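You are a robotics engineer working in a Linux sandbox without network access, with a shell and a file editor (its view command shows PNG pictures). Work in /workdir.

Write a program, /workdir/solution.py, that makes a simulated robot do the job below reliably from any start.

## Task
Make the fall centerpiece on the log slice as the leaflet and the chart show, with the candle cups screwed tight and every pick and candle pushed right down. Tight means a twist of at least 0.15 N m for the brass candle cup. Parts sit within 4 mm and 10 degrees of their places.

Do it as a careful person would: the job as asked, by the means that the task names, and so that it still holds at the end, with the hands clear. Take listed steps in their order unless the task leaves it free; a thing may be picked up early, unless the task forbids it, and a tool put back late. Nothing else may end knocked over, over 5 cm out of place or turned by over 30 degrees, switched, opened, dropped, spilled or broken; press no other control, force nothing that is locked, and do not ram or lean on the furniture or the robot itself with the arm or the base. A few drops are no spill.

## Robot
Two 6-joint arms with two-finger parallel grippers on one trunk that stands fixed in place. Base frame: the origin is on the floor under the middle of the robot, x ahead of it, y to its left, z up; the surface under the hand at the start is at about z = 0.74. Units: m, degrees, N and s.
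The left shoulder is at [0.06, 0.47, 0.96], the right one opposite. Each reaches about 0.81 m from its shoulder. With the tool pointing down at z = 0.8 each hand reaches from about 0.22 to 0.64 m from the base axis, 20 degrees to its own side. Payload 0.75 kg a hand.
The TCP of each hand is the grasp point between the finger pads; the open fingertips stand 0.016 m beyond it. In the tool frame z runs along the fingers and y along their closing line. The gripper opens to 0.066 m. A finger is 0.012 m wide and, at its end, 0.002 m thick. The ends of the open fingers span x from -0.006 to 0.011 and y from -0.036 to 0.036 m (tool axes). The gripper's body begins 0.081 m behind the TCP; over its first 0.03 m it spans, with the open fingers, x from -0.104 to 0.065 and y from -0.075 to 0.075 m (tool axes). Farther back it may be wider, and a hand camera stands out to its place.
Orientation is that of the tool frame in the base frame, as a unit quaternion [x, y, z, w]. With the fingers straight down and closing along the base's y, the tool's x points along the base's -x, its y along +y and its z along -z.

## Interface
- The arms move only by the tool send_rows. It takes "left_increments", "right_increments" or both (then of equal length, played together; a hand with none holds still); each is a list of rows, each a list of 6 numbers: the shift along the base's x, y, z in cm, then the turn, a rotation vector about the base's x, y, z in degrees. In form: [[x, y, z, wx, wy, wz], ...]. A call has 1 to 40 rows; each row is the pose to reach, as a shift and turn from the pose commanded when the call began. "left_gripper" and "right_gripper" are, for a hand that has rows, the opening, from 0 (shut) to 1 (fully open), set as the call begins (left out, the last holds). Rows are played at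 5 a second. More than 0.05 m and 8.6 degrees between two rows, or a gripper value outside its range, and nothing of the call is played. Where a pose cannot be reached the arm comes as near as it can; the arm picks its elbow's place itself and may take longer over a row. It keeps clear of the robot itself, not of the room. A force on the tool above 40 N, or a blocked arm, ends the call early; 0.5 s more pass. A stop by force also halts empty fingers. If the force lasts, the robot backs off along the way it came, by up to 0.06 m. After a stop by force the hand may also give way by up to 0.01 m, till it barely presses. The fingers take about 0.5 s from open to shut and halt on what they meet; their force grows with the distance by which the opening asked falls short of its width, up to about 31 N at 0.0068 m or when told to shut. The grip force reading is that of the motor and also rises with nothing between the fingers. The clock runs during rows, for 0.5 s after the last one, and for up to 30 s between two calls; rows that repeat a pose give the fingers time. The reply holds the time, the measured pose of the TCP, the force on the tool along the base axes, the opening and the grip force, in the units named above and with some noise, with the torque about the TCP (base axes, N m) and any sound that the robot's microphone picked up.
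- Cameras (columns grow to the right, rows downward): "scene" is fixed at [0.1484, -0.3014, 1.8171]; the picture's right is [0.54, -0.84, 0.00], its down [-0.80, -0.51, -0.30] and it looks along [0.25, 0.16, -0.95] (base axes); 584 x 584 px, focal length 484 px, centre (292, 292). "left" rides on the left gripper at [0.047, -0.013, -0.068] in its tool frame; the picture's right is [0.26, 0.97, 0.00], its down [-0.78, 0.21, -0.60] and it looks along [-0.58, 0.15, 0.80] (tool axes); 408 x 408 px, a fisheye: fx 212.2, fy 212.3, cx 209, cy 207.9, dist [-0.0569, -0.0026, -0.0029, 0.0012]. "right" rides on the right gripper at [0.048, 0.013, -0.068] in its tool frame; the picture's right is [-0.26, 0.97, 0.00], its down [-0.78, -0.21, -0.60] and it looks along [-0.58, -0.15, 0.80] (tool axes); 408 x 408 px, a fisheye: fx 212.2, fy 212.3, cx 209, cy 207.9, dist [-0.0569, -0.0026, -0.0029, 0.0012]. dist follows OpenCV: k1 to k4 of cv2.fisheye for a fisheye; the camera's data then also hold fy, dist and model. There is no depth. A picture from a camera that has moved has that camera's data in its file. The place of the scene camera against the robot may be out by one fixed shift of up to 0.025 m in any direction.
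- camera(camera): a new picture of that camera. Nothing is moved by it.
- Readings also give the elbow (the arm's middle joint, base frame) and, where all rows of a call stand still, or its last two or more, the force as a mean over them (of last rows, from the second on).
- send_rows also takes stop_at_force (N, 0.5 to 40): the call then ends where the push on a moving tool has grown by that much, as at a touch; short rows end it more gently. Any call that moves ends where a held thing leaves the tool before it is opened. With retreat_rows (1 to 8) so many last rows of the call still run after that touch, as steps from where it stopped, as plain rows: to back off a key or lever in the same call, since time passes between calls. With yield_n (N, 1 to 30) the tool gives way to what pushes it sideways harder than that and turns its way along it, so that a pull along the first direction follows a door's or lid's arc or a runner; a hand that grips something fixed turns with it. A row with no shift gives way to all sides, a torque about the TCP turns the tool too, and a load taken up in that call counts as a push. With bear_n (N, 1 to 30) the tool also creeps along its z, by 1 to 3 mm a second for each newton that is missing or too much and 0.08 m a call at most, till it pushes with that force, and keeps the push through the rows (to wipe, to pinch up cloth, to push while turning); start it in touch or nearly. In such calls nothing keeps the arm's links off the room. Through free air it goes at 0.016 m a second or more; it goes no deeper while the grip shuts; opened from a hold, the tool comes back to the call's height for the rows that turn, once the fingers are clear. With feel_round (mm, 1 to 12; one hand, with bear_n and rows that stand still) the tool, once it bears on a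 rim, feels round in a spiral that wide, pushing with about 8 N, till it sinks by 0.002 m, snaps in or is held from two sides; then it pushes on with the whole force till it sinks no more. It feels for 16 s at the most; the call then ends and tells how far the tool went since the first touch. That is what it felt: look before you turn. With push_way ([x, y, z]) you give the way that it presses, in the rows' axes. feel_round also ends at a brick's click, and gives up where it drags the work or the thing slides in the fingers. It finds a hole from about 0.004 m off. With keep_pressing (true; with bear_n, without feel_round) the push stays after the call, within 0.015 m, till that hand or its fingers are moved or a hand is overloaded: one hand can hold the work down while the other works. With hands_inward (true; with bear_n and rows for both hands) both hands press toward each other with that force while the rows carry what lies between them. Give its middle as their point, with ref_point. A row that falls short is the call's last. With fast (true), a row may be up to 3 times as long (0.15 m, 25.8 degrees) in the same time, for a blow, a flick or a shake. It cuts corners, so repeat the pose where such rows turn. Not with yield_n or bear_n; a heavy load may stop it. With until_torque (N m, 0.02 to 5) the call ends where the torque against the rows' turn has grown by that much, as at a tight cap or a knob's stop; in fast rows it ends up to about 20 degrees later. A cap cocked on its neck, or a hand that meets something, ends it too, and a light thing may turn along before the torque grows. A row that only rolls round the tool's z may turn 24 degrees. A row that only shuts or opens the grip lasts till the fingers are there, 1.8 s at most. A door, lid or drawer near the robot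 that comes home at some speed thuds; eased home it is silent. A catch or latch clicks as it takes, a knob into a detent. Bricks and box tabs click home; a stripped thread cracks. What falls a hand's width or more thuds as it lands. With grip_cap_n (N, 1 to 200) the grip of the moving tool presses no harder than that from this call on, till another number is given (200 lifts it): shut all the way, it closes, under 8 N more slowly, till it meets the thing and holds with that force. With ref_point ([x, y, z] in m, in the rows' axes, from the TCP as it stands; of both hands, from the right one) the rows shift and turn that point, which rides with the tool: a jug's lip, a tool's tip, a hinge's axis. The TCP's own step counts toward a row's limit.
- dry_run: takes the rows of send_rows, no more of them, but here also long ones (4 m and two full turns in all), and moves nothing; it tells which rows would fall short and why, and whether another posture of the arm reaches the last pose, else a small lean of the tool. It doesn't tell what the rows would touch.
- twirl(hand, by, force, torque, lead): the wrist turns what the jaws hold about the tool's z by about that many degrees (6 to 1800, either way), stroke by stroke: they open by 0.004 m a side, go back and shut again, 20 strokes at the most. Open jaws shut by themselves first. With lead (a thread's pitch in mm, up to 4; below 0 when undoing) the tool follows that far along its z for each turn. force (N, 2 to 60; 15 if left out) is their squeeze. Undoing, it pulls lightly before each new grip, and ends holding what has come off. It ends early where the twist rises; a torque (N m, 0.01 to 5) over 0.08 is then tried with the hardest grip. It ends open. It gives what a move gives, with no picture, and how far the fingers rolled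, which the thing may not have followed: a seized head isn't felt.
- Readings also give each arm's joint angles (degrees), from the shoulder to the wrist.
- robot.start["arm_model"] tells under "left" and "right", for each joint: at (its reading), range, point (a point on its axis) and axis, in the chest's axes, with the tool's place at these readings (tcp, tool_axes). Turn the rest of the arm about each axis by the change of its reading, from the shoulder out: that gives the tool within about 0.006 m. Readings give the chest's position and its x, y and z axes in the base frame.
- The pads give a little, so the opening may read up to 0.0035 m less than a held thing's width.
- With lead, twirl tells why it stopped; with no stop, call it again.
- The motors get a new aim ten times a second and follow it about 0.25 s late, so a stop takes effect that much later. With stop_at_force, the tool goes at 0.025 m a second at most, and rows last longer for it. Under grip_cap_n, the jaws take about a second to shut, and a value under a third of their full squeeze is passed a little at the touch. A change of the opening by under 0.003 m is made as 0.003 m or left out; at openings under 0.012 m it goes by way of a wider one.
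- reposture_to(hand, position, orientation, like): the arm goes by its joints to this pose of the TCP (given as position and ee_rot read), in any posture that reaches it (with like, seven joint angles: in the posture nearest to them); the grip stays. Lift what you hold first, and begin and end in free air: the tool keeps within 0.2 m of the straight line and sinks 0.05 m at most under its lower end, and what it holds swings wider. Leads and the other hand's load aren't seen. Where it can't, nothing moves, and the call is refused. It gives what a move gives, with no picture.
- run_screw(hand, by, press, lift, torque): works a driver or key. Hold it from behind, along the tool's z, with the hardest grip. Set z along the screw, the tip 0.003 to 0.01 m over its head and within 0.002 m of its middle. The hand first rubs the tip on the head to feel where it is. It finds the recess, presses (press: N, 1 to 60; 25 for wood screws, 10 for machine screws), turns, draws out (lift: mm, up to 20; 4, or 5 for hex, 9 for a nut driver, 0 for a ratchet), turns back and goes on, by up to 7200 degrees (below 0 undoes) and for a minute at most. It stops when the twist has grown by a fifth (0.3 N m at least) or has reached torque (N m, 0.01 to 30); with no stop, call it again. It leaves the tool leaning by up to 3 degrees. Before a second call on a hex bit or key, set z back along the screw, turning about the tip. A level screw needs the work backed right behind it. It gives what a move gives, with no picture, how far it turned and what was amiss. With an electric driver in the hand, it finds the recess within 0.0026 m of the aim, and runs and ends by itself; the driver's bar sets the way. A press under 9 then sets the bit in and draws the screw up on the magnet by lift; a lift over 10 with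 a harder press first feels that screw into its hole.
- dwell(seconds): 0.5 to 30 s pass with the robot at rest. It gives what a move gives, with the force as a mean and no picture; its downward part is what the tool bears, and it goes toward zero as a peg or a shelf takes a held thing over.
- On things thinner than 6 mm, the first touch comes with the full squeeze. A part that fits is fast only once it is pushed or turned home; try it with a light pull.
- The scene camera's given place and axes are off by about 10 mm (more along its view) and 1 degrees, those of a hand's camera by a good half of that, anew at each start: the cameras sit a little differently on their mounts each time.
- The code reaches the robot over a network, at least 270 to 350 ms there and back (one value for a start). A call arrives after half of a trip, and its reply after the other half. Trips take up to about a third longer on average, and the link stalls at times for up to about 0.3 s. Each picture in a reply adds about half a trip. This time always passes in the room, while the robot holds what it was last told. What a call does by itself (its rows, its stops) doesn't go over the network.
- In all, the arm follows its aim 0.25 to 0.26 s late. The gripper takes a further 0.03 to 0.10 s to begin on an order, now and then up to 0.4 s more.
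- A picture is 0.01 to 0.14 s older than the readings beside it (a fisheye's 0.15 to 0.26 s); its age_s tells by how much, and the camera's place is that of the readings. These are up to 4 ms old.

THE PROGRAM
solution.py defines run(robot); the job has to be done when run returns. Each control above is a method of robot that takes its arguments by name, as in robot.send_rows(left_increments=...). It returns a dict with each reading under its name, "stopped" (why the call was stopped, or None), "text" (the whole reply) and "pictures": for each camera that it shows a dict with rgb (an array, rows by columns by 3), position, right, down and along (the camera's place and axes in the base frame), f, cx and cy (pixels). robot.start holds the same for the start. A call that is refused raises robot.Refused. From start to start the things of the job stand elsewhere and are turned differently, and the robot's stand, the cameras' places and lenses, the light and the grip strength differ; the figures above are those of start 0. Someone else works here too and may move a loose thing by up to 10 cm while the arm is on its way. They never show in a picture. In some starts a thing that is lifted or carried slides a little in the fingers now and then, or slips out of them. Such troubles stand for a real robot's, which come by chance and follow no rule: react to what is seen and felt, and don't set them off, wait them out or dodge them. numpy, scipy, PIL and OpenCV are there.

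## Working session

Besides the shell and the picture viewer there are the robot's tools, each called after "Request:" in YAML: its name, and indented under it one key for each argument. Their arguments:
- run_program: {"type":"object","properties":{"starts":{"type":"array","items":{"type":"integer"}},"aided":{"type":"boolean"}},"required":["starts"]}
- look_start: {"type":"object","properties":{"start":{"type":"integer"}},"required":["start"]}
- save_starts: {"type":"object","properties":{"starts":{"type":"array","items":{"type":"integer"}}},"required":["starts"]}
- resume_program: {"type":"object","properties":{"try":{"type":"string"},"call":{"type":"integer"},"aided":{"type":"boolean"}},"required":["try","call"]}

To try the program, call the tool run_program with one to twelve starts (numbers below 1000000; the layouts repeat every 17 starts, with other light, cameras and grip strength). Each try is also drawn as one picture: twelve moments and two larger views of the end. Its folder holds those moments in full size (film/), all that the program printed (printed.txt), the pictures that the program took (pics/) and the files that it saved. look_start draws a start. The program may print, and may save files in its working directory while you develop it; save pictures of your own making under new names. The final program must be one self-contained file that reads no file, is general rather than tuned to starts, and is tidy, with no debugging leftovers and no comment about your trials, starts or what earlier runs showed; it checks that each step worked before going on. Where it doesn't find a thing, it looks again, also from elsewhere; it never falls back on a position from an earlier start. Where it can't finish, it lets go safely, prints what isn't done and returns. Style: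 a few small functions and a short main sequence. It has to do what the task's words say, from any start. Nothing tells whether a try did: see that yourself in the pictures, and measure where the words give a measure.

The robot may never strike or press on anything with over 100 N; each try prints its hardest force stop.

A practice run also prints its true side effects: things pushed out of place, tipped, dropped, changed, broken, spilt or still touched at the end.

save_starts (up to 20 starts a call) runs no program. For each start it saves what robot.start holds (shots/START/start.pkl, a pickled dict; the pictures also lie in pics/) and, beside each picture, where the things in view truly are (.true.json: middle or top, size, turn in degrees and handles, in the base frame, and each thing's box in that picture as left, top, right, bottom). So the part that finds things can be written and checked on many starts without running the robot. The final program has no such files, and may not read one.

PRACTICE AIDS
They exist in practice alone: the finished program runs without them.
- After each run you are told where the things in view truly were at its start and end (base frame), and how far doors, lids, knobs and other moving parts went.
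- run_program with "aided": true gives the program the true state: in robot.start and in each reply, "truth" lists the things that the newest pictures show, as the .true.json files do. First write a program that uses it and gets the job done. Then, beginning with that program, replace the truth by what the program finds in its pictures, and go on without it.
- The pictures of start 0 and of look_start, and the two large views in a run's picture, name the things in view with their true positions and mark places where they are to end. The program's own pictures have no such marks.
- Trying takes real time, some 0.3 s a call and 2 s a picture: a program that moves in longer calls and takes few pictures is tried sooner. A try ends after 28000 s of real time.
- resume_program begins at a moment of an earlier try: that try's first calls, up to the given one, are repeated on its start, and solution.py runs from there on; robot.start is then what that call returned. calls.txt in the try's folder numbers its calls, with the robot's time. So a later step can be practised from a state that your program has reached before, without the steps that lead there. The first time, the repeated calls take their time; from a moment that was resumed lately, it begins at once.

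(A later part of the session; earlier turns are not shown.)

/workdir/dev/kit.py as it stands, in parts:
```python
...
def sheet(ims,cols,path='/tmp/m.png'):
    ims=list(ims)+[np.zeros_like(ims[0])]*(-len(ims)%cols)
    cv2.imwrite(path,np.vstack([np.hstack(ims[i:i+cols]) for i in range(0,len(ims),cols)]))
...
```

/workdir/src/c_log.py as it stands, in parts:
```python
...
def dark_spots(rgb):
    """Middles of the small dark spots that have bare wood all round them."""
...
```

Request:
run_program:
  starts: [0,1,2,4,7,8,10,13,15]
  aided: true

```text
start 0: the program ran to its end; ended at 281 s after 142 calls; force stops 0; side effects: none; picture: runs/023_start0/film.png
truly, at the start (base frame, m): drilled log slice middle [0.369, -0.123, 0.76], turned -94.0 degrees; green hydrangea pick middle [0.4, -0.348, 0.783], turned -90.0 degrees; orange pumpkin pick middle [0.4, -0.42, 0.782], turned -43.0 degrees; red rose pick middle [0.398, -0.492, 0.777], turned 4.0 degrees; pine cone pick middle [0.327, -0.347, 0.787], turned 51.0 degrees; orange pumpkin pick middle [0.287, -0.5, 0.774], turned 1.0 degrees; white rose pick middle [0.329, -0.421, 0.777], turned 145.0 degrees; white rose pick middle [0.33, 0.098, 0.777], turned -168.0 degrees; orange pumpkin pick middle [0.508, 0.307, 0.774], turned 43.0 degrees; pine cone pick middle [0.4, 0.097, 0.787], turned -74.0 degrees; red rose pick middle [0.241, 0.294, 0.753], turned 104.0 degrees; orange pumpkin pick middle [0.328, 0.17, 0.782], turned 20.0 degrees; green hydrangea pick middle [0.4, 0.17, 0.783], turned 67.0 degrees; little chalk sign middle [0.471, 0.17, 0.782], turned -90.0 degrees; yellow taper candle middle [0.472, -0.42, 0.807], turned -90.0 degrees; yellow taper candle middle [0.472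, 0.098, 0.807], turned -90.0 degrees
truly, at the end (base frame, m): drilled log slice middle [0.369, -0.123, 0.76], turned -94.0 degrees; green hydrangea pick middle [0.4, -0.348, 0.783], turned -90.0 degrees; orange pumpkin pick middle [0.4, -0.42, 0.782], turned -43.0 degrees; red rose pick middle [0.398, -0.492, 0.777], turned 4.0 degrees; pine cone pick middle [0.327, -0.347, 0.787], turned 51.0 degrees; orange pumpkin pick middle [0.287, -0.5, 0.774], turned 1.0 degrees; white rose pick middle [0.329, -0.421, 0.777], turned 145.0 degrees; white rose pick middle [0.33, 0.098, 0.777], turned -168.0 degrees; orange pumpkin pick middle [0.508, 0.307, 0.774], turned 43.0 degrees; pine cone pick middle [0.4, 0.097, 0.787], turned -74.0 degrees; red rose pick middle [0.241, 0.294, 0.753], turned 104.0 degrees; orange pumpkin pick middle [0.328, 0.17, 0.782], turned 20.0 degrees; green hydrangea pick middle [0.4, 0.17, 0.783], turned 67.0 degrees; little chalk sign middle [0.471, 0.17, 0.782], turned -90.0 degrees; yellow taper candle middle [0.472, -0.42, 0.807], turned -90.0 degrees; yellow taper candle middle [0.472, 0.098, 0.807], turned -90.0 degrees

start 1: the program ran to its end; ended at 286 s after 148 calls; force stops 0; side effects: none; picture: runs/023_start1/film.png
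truly, at the start (base frame, m): drilled log slice middle [0.487, -0.07, 0.76], turned -89.0 degrees; green hydrangea pick middle [0.55, -0.298, 0.783], turned -90.0 degrees; orange pumpkin pick middle [0.55, -0.37, 0.782], turned -43.0 degrees; red rose pick middle [0.592, -0.502, 0.753], turned -51.0 degrees; pine cone pick middle [0.346, -0.206, 0.762], turned 40.0 degrees; orange pumpkin pick middle [0.431, -0.479, 0.774], turned -178.0 degrees; white rose pick middle [0.479, -0.371, 0.777], turned 145.0 degrees; white rose pick middle [0.48, 0.148, 0.777], turned -168.0 degrees; orange pumpkin pick middle [0.54, 0.335, 0.774], turned -86.0 degrees; pine cone pick middle [0.551, 0.147, 0.787], turned -74.0 degrees; red rose pick middle [0.335, 0.288, 0.753], turned 139.0 degrees; orange pumpkin pick middle [0.478, 0.22, 0.782], turned 20.0 degrees; green hydrangea pick middle [0.55, 0.22, 0.783], turned 67.0 degrees; little chalk sign middle [0.621, 0.22, 0.782], turned -90.0 degrees; yellow taper candle middle [0.622, -0.37, 0.807], turned -90.0 degrees; yellow taper candle middle [0.622, 0.148, 0.807], turned -90.0 degrees
truly, at the end (base frame, m): drilled log slice middle [0.487, -0.07, 0.76], turned -89.0 degrees; green hydrangea pick middle [0.55, -0.298, 0.783], turned -90.0 degrees; orange pumpkin pick middle [0.55, -0.37, 0.782], turned -43.0 degrees; red rose pick middle [0.592, -0.502, 0.753], turned -51.0 degrees; pine cone pick middle [0.346, -0.206, 0.762], turned 40.0 degrees; orange pumpkin pick middle [0.431, -0.479, 0.774], turned -178.0 degrees; white rose pick middle [0.479, -0.371, 0.777], turned 145.0 degrees; white rose pick middle [0.48, 0.148, 0.777], turned -168.0 degrees; orange pumpkin pick middle [0.54, 0.335, 0.774], turned -86.0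 degrees; pine cone pick middle [0.551, 0.147, 0.787], turned -74.0 degrees; red rose pick middle [0.335, 0.288, 0.753], turned 139.0 degrees; orange pumpkin pick middle [0.478, 0.22, 0.782], turned 20.0 degrees; green hydrangea pick middle [0.55, 0.22, 0.783], turned 67.0 degrees; little chalk sign middle [0.621, 0.22, 0.782], turned -90.0 degrees; yellow taper candle middle [0.622, -0.37, 0.807], turned -90.0 degrees; yellow taper candle middle [0.622, 0.148, 0.807], turned -90.0 degrees

start 2: the program ran to its end; ended at 275 s after 142 calls; force stops 0; side effects: none; picture: runs/023_start2/film.png
truly, at the start (base frame, m): drilled log slice middle [0.342, -0.114, 0.76], turned -84.0 degrees; green hydrangea pick middle [0.4, -0.348, 0.783], turned -90.0 degrees; orange pumpkin pick middle [0.4, -0.42, 0.782], turned -43.0 degrees; red rose pick middle [0.4, -0.569, 0.753], turned 159.0 degrees; pine cone pick middle [0.327, -0.346, 0.787], turned 51.0 degrees; orange pumpkin pick middle [0.25, -0.521, 0.757], turned -108.0 degrees; white rose pick middle [0.33, -0.421, 0.777], turned 145.0 degrees; white rose pick middle [0.33, 0.098, 0.777], turned -168.0 degrees; orange pumpkin pick middle [0.418, 0.319, 0.774], turned -148.0 degrees; pine cone pick middle [0.4, 0.097, 0.787], turned -74.0 degrees; red rose pick middle [0.23, 0.249, 0.753], turned 91.0 degrees; orange pumpkin pick middle [0.328, 0.17, 0.782], turned 20.0 degrees; green hydrangea pick middle [0.4, 0.17, 0.783], turned 67.0 degrees; little chalk sign middle [0.471, 0.17, 0.782], turned -90.0 degrees; yellow taper candle middle [0.472, -0.42, 0.807], turned -90.0 degrees; yellow taper candle middle [0.472, 0.098, 0.807], turned -90.0 degrees
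truly, at the end (base frame, m): drilled log slice middle [0.342, -0.114, 0.76], turned -84.0 degrees; green hydrangea pick middle [0.4, -0.348, 0.783], turned -90.0 degrees; orange pumpkin pick middle [0.4, -0.42, 0.782], turned -43.0 degrees; red rose pick middle [0.4, -0.569, 0.753], turned 159.0 degrees; pine cone pick middle [0.327, -0.346, 0.787], turned 51.0 degrees; orange pumpkin pick middle [0.25, -0.521, 0.757], turned -108.0 degrees; white rose pick middle [0.33, -0.421, 0.777], turned 145.0 degrees; white rose pick middle [0.33, 0.098, 0.777], turned -168.0 degrees; orange pumpkin pick middle [0.418, 0.319, 0.774], turned -148.0 degrees; pine cone pick middle [0.4, 0.097, 0.787], turned -74.0 degrees; red rose pick middle [0.23, 0.249, 0.753], turned 91.0 degrees; orange pumpkin pick middle [0.328, 0.17, 0.782], turned 20.0 degrees; green hydrangea pick middle [0.4, 0.17, 0.783], turned 67.0 degrees; little chalk sign middle [0.471, 0.17, 0.782], turned -90.0 degrees; yellow taper candle middle [0.472, -0.42, 0.807], turned -90.0 degrees; yellow taper candle middle [0.472, 0.098, 0.807], turned -90.0 degrees

start 4: the program crashed; ended at 30 s after 12 calls; force stops 0; side effects: none; picture: runs/023_start4/film.png
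truly, at the start (base frame, m): drilled log slice middle [0.459, -0.132, 0.76], turned -89.0 degrees; green hydrangea pick middle [0.55, -0.348, 0.783], turned -90.0 degrees; orange pumpkin pick middle [0.55, -0.42, 0.782], turned -43.0 degrees; red rose pick middle [0.59, -0.559, 0.753], turned -17.0 degrees; pine cone pick middle [0.477, -0.347, 0.787], turned 51.0 degrees; orange pumpkin pick middle [0.542, -0.583, 0.774], turned -23.0 degrees; white rose pick middle [0.479, -0.421, 0.777], turned 145.0 degrees; white rose pick middle [0.48, 0.098, 0.777], turned -168.0 degrees; orange pumpkin pick middle [0.596, 0.302, 0.774], turned 39.0 degrees; pine cone pick middle [0.55, 0.097, 0.787], turned -74.0 degrees; red rose pick middle [0.387, 0.231, 0.753], turned 152.0 degrees; orange pumpkin pick middle [0.429, 0.187, 0.757], turned -21.0 degrees; green hydrangea pick middle [0.55, 0.17, 0.783], turned 67.0 degrees; little chalk sign middle [0.621, 0.17, 0.782], turned -90.0 degrees; yellow taper candle middle [0.622, -0.42, 0.807], turned -90.0 degrees; yellow taper candle middle [0.622, 0.098, 0.807], turned -90.0 degrees
truly, at the end (base frame, m): drilled log slice middle [0.459, -0.132, 0.76], turned -89.0 degrees; green hydrangea pick middle [0.55, -0.348, 0.783], turned -90.0 degrees; orange pumpkin pick middle [0.55, -0.42, 0.782], turned -43.0 degrees; red rose pick middle [0.59, -0.559, 0.753], turned -17.0 degrees; pine cone pick middle [0.477, -0.347, 0.787], turned 51.0 degrees; orange pumpkin pick middle [0.542, -0.583, 0.774], turned -23.0 degrees; white rose pick middle [0.479, -0.421, 0.777], turned 145.0 degrees; white rose pick middle [0.48, 0.098, 0.777], turned -168.0 degrees; orange pumpkin pick middle [0.596, 0.302, 0.774], turned 39.0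 degrees; pine cone pick middle [0.55, 0.097, 0.787], turned -74.0 degrees; red rose pick middle [0.387, 0.231, 0.753], turned 152.0 degrees; orange pumpkin pick middle [0.429, 0.187, 0.757], turned -21.0 degrees; green hydrangea pick middle [0.55, 0.17, 0.783], turned 67.0 degrees; little chalk sign middle [0.621, 0.17, 0.782], turned -90.0 degrees; yellow taper candle middle [0.622, -0.42, 0.807], turned -90.0 degrees; yellow taper candle middle [0.622, 0.098, 0.807], turned -90.0 degrees
Traceback (most recent call last):
  File "solution.py", line 6, in run
    log=calibrate([L,R]); pickle.dump((L.model,R.model,log),open('state.pkl','wb')); note('CALL',robot.n)
  File "/workdir/src/c_log.py", line 147, in calibrate
    log = find_log(arm)
  File "/workdir/src/c_log.py", line 95, in find_log
    raise Trouble("the log slice is not to be seen")
kit.Trouble: the log slice is not to be seen

start 7: the program ran to its end; ended at 270 s after 140 calls; force stops 0; side effects: none; picture: runs/023_start7/film.png
truly, at the start (base frame, m): drilled log slice middle [0.43, 0.032, 0.76], turned -92.0 degrees; green hydrangea pick middle [0.5, -0.198, 0.783], turned -90.0 degrees; orange pumpkin pick middle [0.5, -0.27, 0.782], turned -43.0 degrees; red rose pick middle [0.549, -0.391, 0.766], turned -21.0 degrees; pine cone pick middle [0.427, -0.197, 0.787], turned 51.0 degrees; orange pumpkin pick middle [0.346, -0.523, 0.764], turned 96.0 degrees; white rose pick middle [0.429, -0.271, 0.777], turned 145.0 degrees; white rose pick middle [0.43, 0.248, 0.777], turned -168.0 degrees; orange pumpkin pick middle [0.51, 0.428, 0.774], turned 147.0 degrees; pine cone pick middle [0.501, 0.247, 0.787], turned -74.0 degrees; red rose pick middle [0.426, 0.393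, 0.777], turned -27.0 degrees; orange pumpkin pick middle [0.428, 0.32, 0.782], turned 20.0 degrees; green hydrangea pick middle [0.5, 0.32, 0.783], turned 67.0 degrees; little chalk sign middle [0.571, 0.32, 0.782], turned -90.0 degrees; yellow taper candle middle [0.572, -0.27, 0.807], turned -90.0 degrees; yellow taper candle middle [0.572, 0.248, 0.807], turned -90.0 degrees
truly, at the end (base frame, m): drilled log slice middle [0.43, 0.032, 0.76], turned -92.0 degrees; green hydrangea pick middle [0.5, -0.198, 0.783], turned -90.0 degrees; orange pumpkin pick middle [0.5, -0.27, 0.782], turned -43.0 degrees; red rose pick middle [0.549, -0.391, 0.766], turned -21.0 degrees; pine cone pick middle [0.427, -0.197, 0.787], turned 51.0 degrees; orange pumpkin pick middle [0.346, -0.523, 0.764], turned 96.0 degrees; white rose pick middle [0.429, -0.271, 0.777], turned 145.0 degrees; white rose pick middle [0.43, 0.248, 0.777], turned -168.0 degrees; orange pumpkin pick middle [0.51, 0.428, 0.774], turned 147.0 degrees; pine cone pick middle [0.501, 0.247, 0.787], turned -74.0 degrees; red rose pick middle [0.426, 0.393, 0.777], turned -27.0 degrees; orange pumpkin pick middle [0.428, 0.32, 0.782], turned 20.0 degrees; green hydrangea pick middle [0.5, 0.32, 0.783], turned 67.0 degrees; little chalk sign middle [0.571, 0.32, 0.782], turned -90.0 degrees; yellow taper candle middle [0.572, -0.27, 0.807], turned -90.0 degrees; yellow taper candle middle [0.572, 0.248, 0.807], turned -90.0 degrees

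start 8: the program crashed; ended at 31 s after 12 calls; force stops 0; side effects: none; picture: runs/023_start8/film.png
truly, at the start (base frame, m): drilled log slice middle [0.454, -0.096, 0.76], turned -90.0 degrees; green hydrangea pick middle [0.5, -0.298, 0.783], turned -90.0 degrees; orange pumpkin pick middle [0.5, -0.37, 0.782], turned -43.0 degrees; red rose pick middle [0.555, -0.528, 0.753], turned -9.0 degrees; pine cone pick middle [0.427, -0.296, 0.787], turned 51.0 degrees; orange pumpkin pick middle [0.364, -0.331, 0.764], turned 135.0 degrees; white rose pick middle [0.43, -0.371, 0.777], turned 145.0 degrees; white rose pick middle [0.43, 0.148, 0.777], turned -168.0 degrees; orange pumpkin pick middle [0.611, 0.356, 0.774], turned -40.0 degrees; pine cone pick middle [0.5, 0.147, 0.787], turned -74.0 degrees; red rose pick middle [0.406, 0.355, 0.752], turned 106.0 degrees; orange pumpkin pick middle [0.428, 0.22, 0.782], turned 20.0 degrees; green hydrangea pick middle [0.5, 0.22, 0.783], turned 67.0 degrees; little chalk sign middle [0.571, 0.22, 0.782], turned -90.0 degrees; yellow taper candle middle [0.572, -0.37, 0.807], turned -90.0 degrees; yellow taper candle middle [0.572, 0.148, 0.807], turned -90.0 degrees
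truly, at the end (base frame, m): drilled log slice middle [0.454, -0.096, 0.76], turned -90.0 degrees; green hydrangea pick middle [0.5, -0.298, 0.783], turned -90.0 degrees; orange pumpkin pick middle [0.5, -0.37, 0.782], turned -43.0 degrees; red rose pick middle [0.555, -0.528, 0.753], turned -9.0 degrees; pine cone pick middle [0.427, -0.296, 0.787], turned 51.0 degrees; orange pumpkin pick middle [0.364, -0.331, 0.764], turned 135.0 degrees; white rose pick middle [0.43, -0.371, 0.777], turned 145.0 degrees; white rose pick middle [0.43, 0.148, 0.777], turned -168.0 degrees; orange pumpkin pick middle [0.611, 0.356, 0.774], turned -40.0 degrees; pine cone pick middle [0.5, 0.147, 0.787], turned -74.0 degrees; red rose pick middle [0.406, 0.355, 0.752], turned 106.0 degrees; orange pumpkin pick middle [0.428, 0.22, 0.782], turned 20.0 degrees; green hydrangea pick middle [0.5, 0.22, 0.783], turned 67.0 degrees; little chalk sign middle [0.571, 0.22, 0.782], turned -90.0 degrees; yellow taper candle middle [0.572, -0.37, 0.807], turned -90.0 degrees; yellow taper candle middle [0.572, 0.148, 0.807], turned -90.0 degrees
Traceback (most recent call last):
  File "solution.py", line 6, in run
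    log=calibrate([L,R]); pickle.dump((L.model,R.model,log),open('state.pkl','wb')); note('CALL',robot.n)
  File "/workdir/src/c_log.py", line 147, in calibrate
    log = find_log(arm)
  File "/workdir/src/c_log.py", line 95, in find_log
    raise Trouble("the log slice is not to be seen")
kit.Trouble: the log slice is not to be seen

start 10: the program crashed; ended at 32 s after 12 calls; force stops 0; side effects: none; picture: runs/023_start10/film.png
truly, at the start (base frame, m): drilled log slice middle [0.484, -0.074, 0.76], turned -89.0 degrees; green hydrangea pick middle [0.55, -0.298, 0.783], turned -90.0 degrees; orange pumpkin pick middle [0.55, -0.37, 0.782], turned -43.0 degrees; red rose pick middle [0.622, -0.535, 0.753], turned 64.0 degrees; pine cone pick middle [0.43, -0.235, 0.769], turned 124.0 degrees; orange pumpkin pick middle [0.463, -0.475, 0.774], turned -105.0 degrees; white rose pick middle [0.479, -0.371, 0.777], turned 145.0 degrees; white rose pick middle [0.48, 0.148, 0.777], turned -168.0 degrees; orange pumpkin pick middle [0.559, 0.326, 0.774], turned -152.0 degrees; pine cone pick middle [0.551, 0.147, 0.787], turned -74.0 degrees; red rose pick middle [0.476, 0.293, 0.777], turned -27.0 degrees; orange pumpkin pick middle [0.478, 0.22, 0.782], turned 20.0 degrees; green hydrangea pick middle [0.55, 0.22, 0.783], turned 67.0 degrees; little chalk sign middle [0.621, 0.22, 0.782], turned -90.0 degrees; yellow taper candle middle [0.622, -0.37, 0.807], turned -90.0 degrees; yellow taper candle middle [0.622, 0.148, 0.807], turned -90.0 degrees
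truly, at the end (base frame, m): drilled log slice middle [0.484, -0.074, 0.76], turned -89.0 degrees; green hydrangea pick middle [0.55, -0.298, 0.783], turned -90.0 degrees; orange pumpkin pick middle [0.55, -0.37, 0.782], turned -43.0 degrees; red rose pick middle [0.622, -0.535, 0.753], turned 64.0 degrees; pine cone pick middle [0.43, -0.235, 0.769], turned 124.0 degrees; orange pumpkin pick middle [0.463, -0.475, 0.774], turned -105.0 degrees; white rose pick middle [0.479, -0.371, 0.777], turned 145.0 degrees; white rose pick middle [0.48, 0.148, 0.777], turned -168.0 degrees; orange pumpkin pick middle [0.559, 0.326, 0.774], turned -152.0 degrees; pine cone pick middle [0.551, 0.147, 0.787], turned -74.0 degrees; red rose pick middle [0.476, 0.293, 0.777], turned -27.0 degrees; orange pumpkin pick middle [0.478, 0.22, 0.782], turned 20.0 degrees; green hydrangea pick middle [0.55, 0.22, 0.783], turned 67.0 degrees; little chalk sign middle [0.621, 0.22, 0.782], turned -90.0 degrees; yellow taper candle middle [0.622, -0.37, 0.807], turned -90.0 degrees; yellow taper candle middle [0.622, 0.148, 0.807], turned -90.0 degrees
Traceback (most recent call last):
  File "solution.py", line 6, in run
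    log=calibrate([L,R]); pickle.dump((L.model,R.model,log),open('state.pkl','wb')); note('CALL',robot.n)
  File "/workdir/src/c_log.py", line 147, in calibrate
    log = find_log(arm)
  File "/workdir/src/c_log.py", line 95, in find_log
    raise Trouble("the log slice is not to be seen")
kit.Trouble: the log slice is not to be seen

start 13: the program crashed; ended at 29 s after 12 calls; force stops 0; side effects: none; picture: runs/023_start13/film.png
truly, at the start (base frame, m): drilled log slice middle [0.436, -0.186, 0.76], turned -89.0 degrees; green hydrangea pick middle [0.5, -0.398, 0.783], turned -90.0 degrees; orange pumpkin pick middle [0.5, -0.47, 0.782], turned -43.0 degrees; red rose pick middle [0.512, -0.668, 0.753], turned -135.0 degrees; pine cone pick middle [0.427, -0.397, 0.787], turned 51.0 degrees; orange pumpkin pick middle [0.408, -0.578, 0.774], turned -62.0 degrees; white rose pick middle [0.429, -0.471, 0.777], turned 145.0 degrees; white rose pick middle [0.43, 0.048, 0.777], turned -168.0 degrees; orange pumpkin pick middle [0.548, 0.245, 0.774], turned -20.0 degrees; pine cone pick middle [0.5, 0.047, 0.787], turned -74.0 degrees; red rose pick middle [0.36, 0.27, 0.753], turned -154.0 degrees; orange pumpkin pick middle [0.428, 0.12, 0.782], turned 20.0 degrees; green hydrangea pick middle [0.5, 0.12, 0.783], turned 67.0 degrees; little chalk sign middle [0.571, 0.12, 0.782], turned -90.0 degrees; yellow taper candle middle [0.572, -0.47, 0.807], turned -90.0 degrees; yellow taper candle middle [0.572, 0.048, 0.807], turned -90.0 degrees
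truly, at the end (base frame, m): drilled log slice middle [0.436, -0.186, 0.76], turned -89.0 degrees; green hydrangea pick middle [0.5, -0.398, 0.783], turned -90.0 degrees; orange pumpkin pick middle [0.5, -0.47, 0.782], turned -43.0 degrees; red rose pick middle [0.512, -0.668, 0.753], turned -135.0 degrees; pine cone pick middle [0.427, -0.397, 0.787], turned 51.0 degrees; orange pumpkin pick middle [0.408, -0.578, 0.774], turned -62.0 degrees; white rose pick middle [0.429, -0.471, 0.777], turned 145.0 degrees; white rose pick middle [0.43, 0.048, 0.777], turned -168.0 degrees; orange pumpkin pick middle [0.548, 0.245, 0.774], turned -20.0 degrees; pine cone pick middle [0.5, 0.047, 0.787], turned -74.0 degrees; red rose pick middle [0.36, 0.27, 0.753], turned -154.0 degrees; orange pumpkin pick middle [0.428, 0.12, 0.782], turned 20.0 degrees; green hydrangea pick middle [0.5, 0.12, 0.783], turned 67.0 degrees; little chalk sign middle [0.571, 0.12, 0.782], turned -90.0 degrees; yellow taper candle middle [0.572, -0.47, 0.807], turned -90.0 degrees; yellow taper candle middle [0.572, 0.048, 0.807], turned -90.0 degrees
Traceback (most recent call last):
  File "solution.py", line 6, in run
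    log=calibrate([L,R]); pickle.dump((L.model,R.model,log),open('state.pkl','wb')); note('CALL',robot.n)
  File "/workdir/src/c_log.py", line 147, in calibrate
    log = find_log(arm)
  File "/workdir/src/c_log.py", line 95, in find_log
    raise Trouble("the log slice is not to be seen")
kit.Trouble: the log slice is not to be seen

start 15: the program crashed; ended at 30 s after 12 calls; force stops 0; side effects: none; picture: runs/023_start15/film.png
truly, at the start (base frame, m): drilled log slice middle [0.436, -0.062, 0.76], turned -91.0 degrees; green hydrangea pick middle [0.45, -0.298, 0.783], turned -90.0 degrees; orange pumpkin pick middle [0.45, -0.37, 0.782], turned -43.0 degrees; red rose pick middle [0.442, -0.547, 0.753], turned -51.0 degrees; pine cone pick middle [0.347, -0.286, 0.779], turned -109.0 degrees; orange pumpkin pick middle [0.237, -0.497, 0.774], turned -150.0 degrees; white rose pick middle [0.379, -0.371, 0.777], turned 145.0 degrees; white rose pick middle [0.38, 0.148, 0.777], turned -168.0 degrees; orange pumpkin pick middle [0.438, 0.424, 0.762], turned 63.0 degrees; pine cone pick middle [0.451, 0.147, 0.787], turned -74.0 degrees; red rose pick middle [0.334, 0.336, 0.753], turned -5.0 degrees; orange pumpkin pick middle [0.378, 0.22, 0.782], turned 20.0 degrees; green hydrangea pick middle [0.45, 0.22, 0.783], turned 67.0 degrees; little chalk sign middle [0.521, 0.22, 0.782], turned -90.0 degrees; yellow taper candle middle [0.522, -0.37, 0.807], turned -90.0 degrees; yellow taper candle middle [0.522, 0.148, 0.807], turned -90.0 degrees
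truly, at the end (base frame, m): drilled log slice middle [0.436, -0.062, 0.76], turned -91.0 degrees; green hydrangea pick middle [0.45, -0.298, 0.783], turned -90.0 degrees; orange pumpkin pick middle [0.45, -0.37, 0.782], turned -43.0 degrees; red rose pick middle [0.442, -0.547, 0.753], turned -51.0 degrees; pine cone pick middle [0.347, -0.286, 0.779], turned -109.0 degrees; orange pumpkin pick middle [0.237, -0.497, 0.774], turned -150.0 degrees; white rose pick middle [0.379, -0.371, 0.777], turned 145.0 degrees; white rose pick middle [0.38, 0.148, 0.777], turned -168.0 degrees; orange pumpkin pick middle [0.438, 0.424, 0.762], turned 63.0 degrees; pine cone pick middle [0.451, 0.147, 0.787], turned -74.0 degrees; red rose pick middle [0.334, 0.336, 0.753], turned -5.0 degrees; orange pumpkin pick middle [0.378, 0.22, 0.782], turned 20.0 degrees; green hydrangea pick middle [0.45, 0.22, 0.783], turned 67.0 degrees; little chalk sign middle [0.521, 0.22, 0.782], turned -90.0 degrees; yellow taper candle middle [0.522, -0.37, 0.807], turned -90.0 degrees; yellow taper candle middle [0.522, 0.148, 0.807], turned -90.0 degrees
Traceback (most recent call last):
  File "solution.py", line 6, in run
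    log=calibrate([L,R]); pickle.dump((L.model,R.model,log),open('state.pkl','wb')); note('CALL',robot.n)
  File "/workdir/src/c_log.py", line 147, in calibrate
    log = find_log(arm)
  File "/workdir/src/c_log.py", line 95, in find_log
    raise Trouble("the log slice is not to be seen")
kit.Trouble: the log slice is not to be seen
```

```bash
cd /workdir; ls runs | tail -9 | tr '\n' ' '; for d in runs/023_*; do grep -h "CALL\|END\|stopped" $d/notes.txt | tr '\n' ' '; done
```

```text
023_start0 023_start1 023_start10 023_start13 023_start15 023_start2 023_start4 023_start7 023_start8 CALL 74 END 142 CALL 80 END 148 CALL 74 END 142 CALL 72 END 140 
```

```bash
cd /workdir; cat > /tmp/g.py <<'E'
import sys; sys.path.insert(0,'/workdir/dev')
from kit import *
ims=[]
for s in (4,15):
    start,lg=pickle.load(open(f'runs/023_start{s}/log.pkl','rb'))
    for n,k,r in lg:
        if n=='camera':
            im=r['pictures']['left']['rgb'][...,::-1].copy()
            for p in dark_spots(r['pictures']['left']['rgb']): cv2.circle(im,tuple(int(x) for x in p),5,(0,255,0),1)
            ims.append(im[:300,30:380])
sheet(ims,5)
E
python3 /tmp/g.py
```

```text
(no output)
```

View /tmp/m.png

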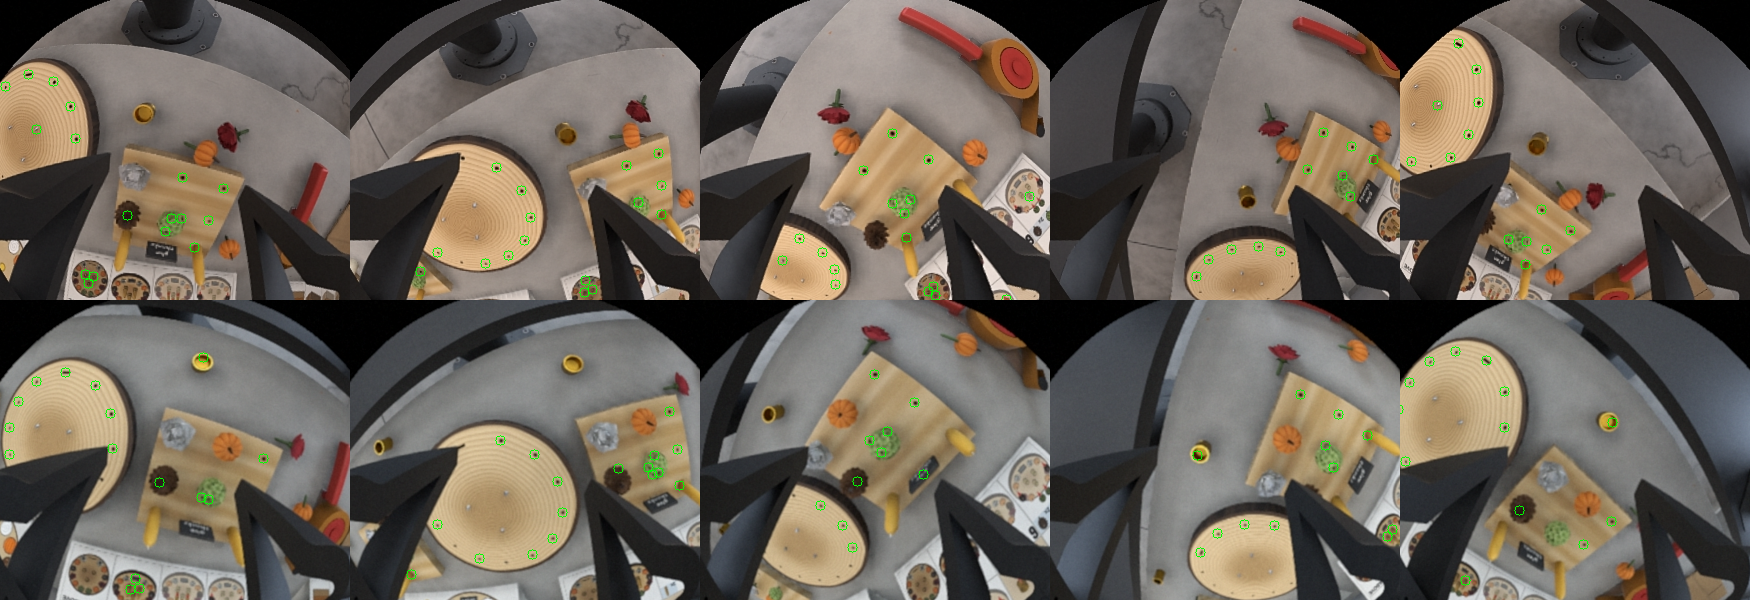

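```bash
cd /workdir; cat src/a_geometry.py; cat src/b_arm.py
```

```text
"""Makes the fall centerpiece on the log slice."""
import cv2
import numpy as np
from scipy.ndimage import map_coordinates
from scipy.optimize import least_squares, minimize
from scipy.spatial.transform import Rotation

TABLE_Z = 0.74
LOG_Z = 0.78
LOG_RADIUS = 0.15
UP = np.array([0.0, 0.0, 1.0])


class Trouble(Exception):
    """A step did not work."""


# ---------------------------------------------------------------- geometry

def unit(v):
    v = np.asarray(v, float)
    return v / (np.linalg.norm(v, axis=-1, keepdims=True) + 1e-12)


def norm(v):
    return np.linalg.norm(v, axis=-1)


def angle(a, b):
    """Degrees between two directions."""
    return np.degrees(np.arccos(np.clip(np.sum(unit(a) * unit(b), -1), -1, 1)))


def turn(vector):
    return cv2.Rodrigues(np.array(vector, float))[0]


def turn_vector(R):
    return cv2.Rodrigues(np.ascontiguousarray(R))[0].ravel()


def rot_y(a):
    c, s = np.cos(a), np.sin(a)
    return np.array([[c, 0, s], [0, 1, 0], [-s, 0, c]])


def rot_z(a):
    c, s = np.cos(a), np.sin(a)
    return np.array([[c, -s, 0], [s, c, 0], [0, 0, 1]])


def pose(p, R=np.eye(3)):
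    T = np.eye(4)
    T[:3, :3], T[:3, 3] = R, p
    return T


def pose6(v):
    return pose(v[:3], turn(v[3:6]))


def inverse(T):
    return pose(-T[:3, :3].T @ T[:3, 3], T[:3, :3].T)


def apply(T, points):
    return np.asarray(points) @ T[:3, :3].T + T[:3, 3]


def shifted(T, by):
    return pose(T[:3, 3] + by, T[:3, :3])


def align(a, b):
    """The smallest turn that takes direction a to direction b."""
    return turn(unit(np.cross(a, b)) * np.radians(angle(a, b)))


def hand_turn(heading, lean=0.0):
    """Tool axes: fingers down, then leant by `lean` toward `heading`, the camera's way of looking."""
    return rot_z(np.radians(heading)) @ rot_y(np.radians(180 - lean))


def heading_of(v):
    return np.degrees(np.arctan2(v[1], v[0]))


def level(heading):
    return np.array([np.cos(np.radians(heading)), np.sin(np.radians(heading)), 0.0])


def across(axis):
    """Two unit vectors square to the axis."""
    u = unit(np.cross(axis, UP if abs(axis[2]) < 0.9 else [1, 0, 0]))
    return u, np.cross(axis, u)


def ring(radius, degrees):
    """Points of the log's frame at these angles from the sign's slot."""
    a = np.radians(degrees)
    return -radius * np.c_[np.cos(a), np.sin(a), 0 * a]


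HOLE_ANGLES = 32 + 26.9 * np.arange(6)
HOLES = ring(0.12, np.r_[0, HOLE_ANGLES, -HOLE_ANGLES])


# -------------------------------------------------------------- kinematics

SIDE = {"left": 1, "right": -1}
LINKS = np.array([[0, 0, 0], [0.05955, 0, 0.3], [0, 0, 0.2], [0, 0, 0.1], [0, 0, 0.1047], [0, 0, 0.0951]])
JOINT_TURNS = (rot_z, rot_y, rot_y, rot_z, rot_y, rot_z)
JOINT_LOW = np.radians([-170, -100, 30, -120, 14, -168])
JOINT_HIGH = np.radians([170, 67, 160, 120, 120, 168])
JOINT_PLAY = np.radians([0.2, 0.5, 0.25, 0.05, 0.05, 0.1])
STIFFNESS = np.array([73, 235, 280, 40, 87, 8.0])
MOUNTS = {"left": [0.0486, -0.0135, -0.0676, -0.5433, -0.4165, 1.264],
          "right": [0.0479, 0.0126, -0.0672, -0.4486, -0.5817, 1.7588]}


def shoulder(hand):
    return np.array([0.06, 0.47 * SIDE[hand], 0.96])


def chain(hand, q):
    """The places of the joints, and the tool's pose."""
    R, points = np.eye(3), [shoulder(hand)]
    for joint, link, a in zip(JOINT_TURNS, LINKS, q):
        R = R @ joint(a)
        points.append(points[-1] + R @ link)
    return np.array(points), pose(points[-1], R)


def forward(hand, q):
    return chain(hand, q)[1]


def backward(hand, T):
    """Joint angles for a tool pose, elbow up; None beyond reach."""
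    w = T[:3, 3] - 0.1998 * T[:3, 2] - shoulder(hand)
    upper, fore, bend = np.hypot(0.05955, 0.3), 0.3, np.arctan2(0.05955, 0.3)
    c = (w @ w - upper ** 2 - fore ** 2) / (2 * upper * fore)
    if abs(c) > 1:
        return None
    e = np.arccos(c)
    q1 = np.arctan2(w[1], w[0])
    q2 = np.arctan2(np.hypot(w[0], w[1]), w[2]) - np.arctan2(fore * np.sin(e), upper + fore * c) - bend
    M = (rot_z(q1) @ rot_y(q2 + e + bend)).T @ T[:3, :3]
    return np.array([q1, q2, e + bend, np.arctan2(M[1, 2], M[0, 2]),
                     np.arccos(np.clip(M[2, 2], -1, 1)), np.arctan2(M[2, 1], -M[2, 0])])


def reach(hand, T):
    """Joint angles for a pose that lies well within the joints' ranges, else None."""
    q = backward(hand, T)
    return q if q is not None and (q > JOINT_LOW).all() and (q < JOINT_HIGH).all() else None


def joint_error(q, model):
    """True less read joint angles: fixed offsets, and a part that goes with the weight on each joint."""
    up = (rot_y(q[1] + q[2]) @ rot_z(q[3]) @ rot_y(q[4]))[2]
    fore = np.sin(q[1] + q[2])
    loads = [0, np.sin(q[1]), fore, fore * np.sin(q[3]) * np.sin(q[4]), up[0], 0]
    return model[:6] + model[12:18] * loads


def jacobian(hand, q, point):
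    """How a point that rides on the tool, and the tool's turn, follow the joints (6 by 6)."""
    places, R, columns = chain(hand, q)[0], np.eye(3), []
    for joint, place, a in zip(JOINT_TURNS, places, q):
        axis = R[:, 1 if joint is rot_y else 2]
        columns.append(np.r_[np.cross(axis, point - place), axis])
        R = R @ joint(a)
    return np.array(columns).T
# ------------------------------------------------------- arms and cameras

class View:
    """A picture from a hand's camera, and where the camera truly was."""

    def __init__(self, arm, picture):
        self.arm, self.q, self.rgb = arm, arm.q, picture["rgb"]
        self.focal = np.array([picture["f"], picture["fy"]])
        self.centre = np.array([picture["cx"], picture["cy"]])
        self.dist = np.array(picture["dist"])
        u, _, v = np.linalg.svd(np.array([picture["right"], picture["down"], picture["along"]]).T)
        self.told = inverse(forward(arm.hand, arm.q)) @ pose(picture["position"], u @ v)
        self.tool, self.T = self.poses(arm.model)

    def poses(self, model):
        """Where the tool and the camera were by this model of the arm's errors."""
        mount = pose6(MOUNTS[self.arm.hand])
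        tool = forward(self.arm.hand, self.q + joint_error(self.q, model)) @ self.told @ inverse(mount)
        return tool, tool @ pose6(model[6:12]) @ mount

    def stretch(self, t):
        k, t2 = self.dist, t * t
        return 1 + t2 * (k[0] + t2 * (k[1] + t2 * (k[2] + t2 * k[3])))

    def project(self, points, T=None):
        p = apply(inverse(self.T if T is None else T), points)
        r = np.hypot(p[..., 0], p[..., 1]) + 1e-12
        t = np.minimum(np.arctan2(r, p[..., 2]), 1.5)
        return p[..., :2] * (t * self.stretch(t) / r)[..., None] * self.focal + self.centre

    def rays(self, pixels):
        x = (np.asarray(pixels, float) - self.centre) / self.focal
        t = bent = norm(x) + 1e-12
        for _ in range(10):
            t = np.minimum(bent / self.stretch(t), 1.5)
        return np.concatenate([x * (np.sin(t) / bent)[..., None], np.cos(t)[..., None]], -1) @ self.T[:3, :3].T

    def on_level(self, pixels, z):
        d = self.rays(pixels)
        return self.T[:3, 3] + d * ((z - self.T[2, 3]) / np.minimum(d[..., 2], -1e-3))[..., None]


class Arm:
    """One arm, moved by its true pose: `model` holds the errors of its joints and of its camera's mount."""

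    USUAL = np.r_[np.zeros(12), np.radians([0, 0.35, 0.1, 0.6, 0.65, 0])]
    SPREAD = np.r_[np.radians([2, 1.5, 1, 3, 3, 3]), [0.01] * 3, np.radians([0.5] * 3),
                   np.radians([0.001, 0.15, 0.2, 0.15, 0.15, 0.001])]

    def __init__(self, robot, hand):
        self.robot, self.hand = robot, hand
        self.model = self.USUAL.copy()
        self.other = None
        self.read(robot.start)
        self.aim = self.q.copy()

    def read(self, reply):
        self.reply = reply
        self.q = np.radians(np.delete(reply[self.hand + "_joint angles"], 2))
        self.q[[0, 3, 5]] *= -SIDE[self.hand]
        told = pose(reply[self.hand + "_position"], Rotation.from_quat(reply[self.hand + "_ee_rot"]).as_matrix())
        finer = backward(self.hand, told)
        if finer is not None and np.abs(finer - self.q).max() < 0.02:
            self.q = finer
        self.width = reply[self.hand + "_gripper_width"]
        self.force = np.array(reply[self.hand + "_force"])

    @property
    def joints(self):
        return self.q + joint_error(self.q, self.model)

    @property
    def tool(self):
        return forward(self.hand, self.joints)

    @property
    def camera_mount(self):
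        return pose6(self.model[6:12]) @ pose6(MOUNTS[self.hand])

    def do(self, control, **arguments):
        reply = getattr(self.robot, control)(**arguments)
        self.read(reply)
        self.other.read(reply)
        return reply

    def rows(self, rows, opening=None, **options):
        options[self.hand + "_increments"] = [[float(x) for x in row] for row in rows]
        if opening is not None:
            options[self.hand + "_gripper"] = float(np.clip(opening / 0.066, 0, 1))
        return self.do("send_rows", **options)

    def look(self):
        return View(self, self.robot.camera(camera=self.hand)["pictures"][self.hand])

    def follow(self, path, rest=1, **options):
        """Takes the joints through these true angles, each aimed ahead by its friction. False if stopped."""
        path = np.array([q - joint_error(q, self.model) for q in path])
        steps = np.diff(np.vstack([self.q, path]), axis=0)
        slack, aims = np.clip(self.aim - self.q, -2 * JOINT_PLAY - 0.004, 2 * JOINT_PLAY + 0.004), []
        self.aim = self.q + slack
        for q, step, left in zip(path, steps, path[-1] - path + steps):
            way = np.sign(np.where(np.abs(step) > 0.002, step, left * (np.abs(left) > 0.0008)))
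            slack = np.where((way != 0) & (slack * way < JOINT_PLAY), JOINT_PLAY * way, slack)
            aims.append(q + slack)
        aims += aims[-1:] * rest
        for first in range(0, len(aims), 40):
            start, rows = forward(self.hand, self.aim), []
            for q in aims[first:first + 40]:
                T = forward(self.hand, q)
                rows.append(np.r_[100 * (T[:3, 3] - start[:3, 3]), np.degrees(turn_vector(T[:3, :3] @ start[:3, :3].T))])
            reply = self.rows(rows, **options)
            self.aim = aims[first:first + 40][-1]
            if reply["stopped"]:
                self.aim = self.q.copy()
                return False
        return True

    def swing(self, q, **options):
        """Moves by the joints, in free air."""
        start = self.joints
        poses = [forward(self.hand, start + s * (q - start)) for s in np.linspace(0, 1, 11)]
        need = max(max(norm(b[:3, 3] - a[:3, 3]) / 0.024, norm(turn_vector(b[:3, :3] @ a[:3, :3].T)) / 0.085)
                   for a, b in zip(poses, poses[1:]))
        self.aim = self.q + np.clip(self.aim - self.q, -JOINT_PLAY, JOINT_PLAY)
        return self.follow([start + s * (q - start) for s in eased(int(10 * need) + 2)], **options)

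    def line(self, T, step=0.012, **options):
        """Moves the tool along a straight line."""
        start = self.tool
        shift, twist = T[:3, 3] - start[:3, 3], turn_vector(T[:3, :3] @ start[:3, :3].T)
        count = int(max(norm(shift) / step, norm(twist) / 0.08)) + 1
        path = [backward(self.hand, pose(start[:3, 3] + s * shift, turn(s * twist) @ start[:3, :3])) for s in eased(count)]
        if any(q is None for q in path):
            raise Trouble("the way is out of reach")
        return self.follow(path, **options)

    def nudge(self, change, rest=1, **options):
        """Changes the joints' aims by a little."""
        a, b = forward(self.hand, self.aim), forward(self.hand, self.aim + change)
        row = np.r_[100 * (b[:3, 3] - a[:3, 3]), np.degrees(turn_vector(b[:3, :3] @ a[:3, :3].T))]
        self.aim = self.aim + change
        return self.rows([row / 2] + [row] * rest, **options)

    def steer(self, point, goal, down=0.0, push=0.0):
        """Joint change that brings a point of the tool over the goal, chiefly by the wrist, which has little
        friction, takes it `down` by so much and adds so many newtons of push."""
        place = apply(self.tool, point)
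        J = jacobian(self.hand, self.joints, place)
        freedom = np.array([0.15, 0.02, 0.02, 1, 1, 0.01])
        aside = freedom * (J[:2].T @ np.linalg.solve(J[:2] * freedom @ J[:2].T, 0.6 * (goal - place)[:2]))
        sink = J.T @ np.linalg.solve(J @ J.T + np.diag([1e-6] * 3 + [1e-2] * 3), [0, 0, -down, 0, 0, 0])
        return aside + sink - J[2] * push / STIFFNESS

    def lower(self, point, goal, force=5.0):
        """Lets a point of the tool straight down to the goal; stops where it meets something. Gives its height."""
        for _ in range(40):
            height = apply(self.tool, point)[2]
            off = norm((apply(self.tool, point) - goal)[:2])
            if self.force[2] > force or height < goal[2] + 0.0005:
                break
            self.nudge(self.steer(point, goal, min(height - goal[2] + 0.0005, 0.0008 if off > 0.0012 else 0.0025)), rest=2)
        return apply(self.tool, point)[2]

    def grip(self, opening, force=200):
        """Opens or shuts the fingers; gives the opening that they come to."""
        self.rows([np.zeros(6)] * 3, opening=opening, grip_cap_n=force)
        return self.width


def eased(count):
    s = np.arange(1, count + 1) / count
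    return 0.5 * s + 0.25 * (1 - np.cos(np.pi * s))
```

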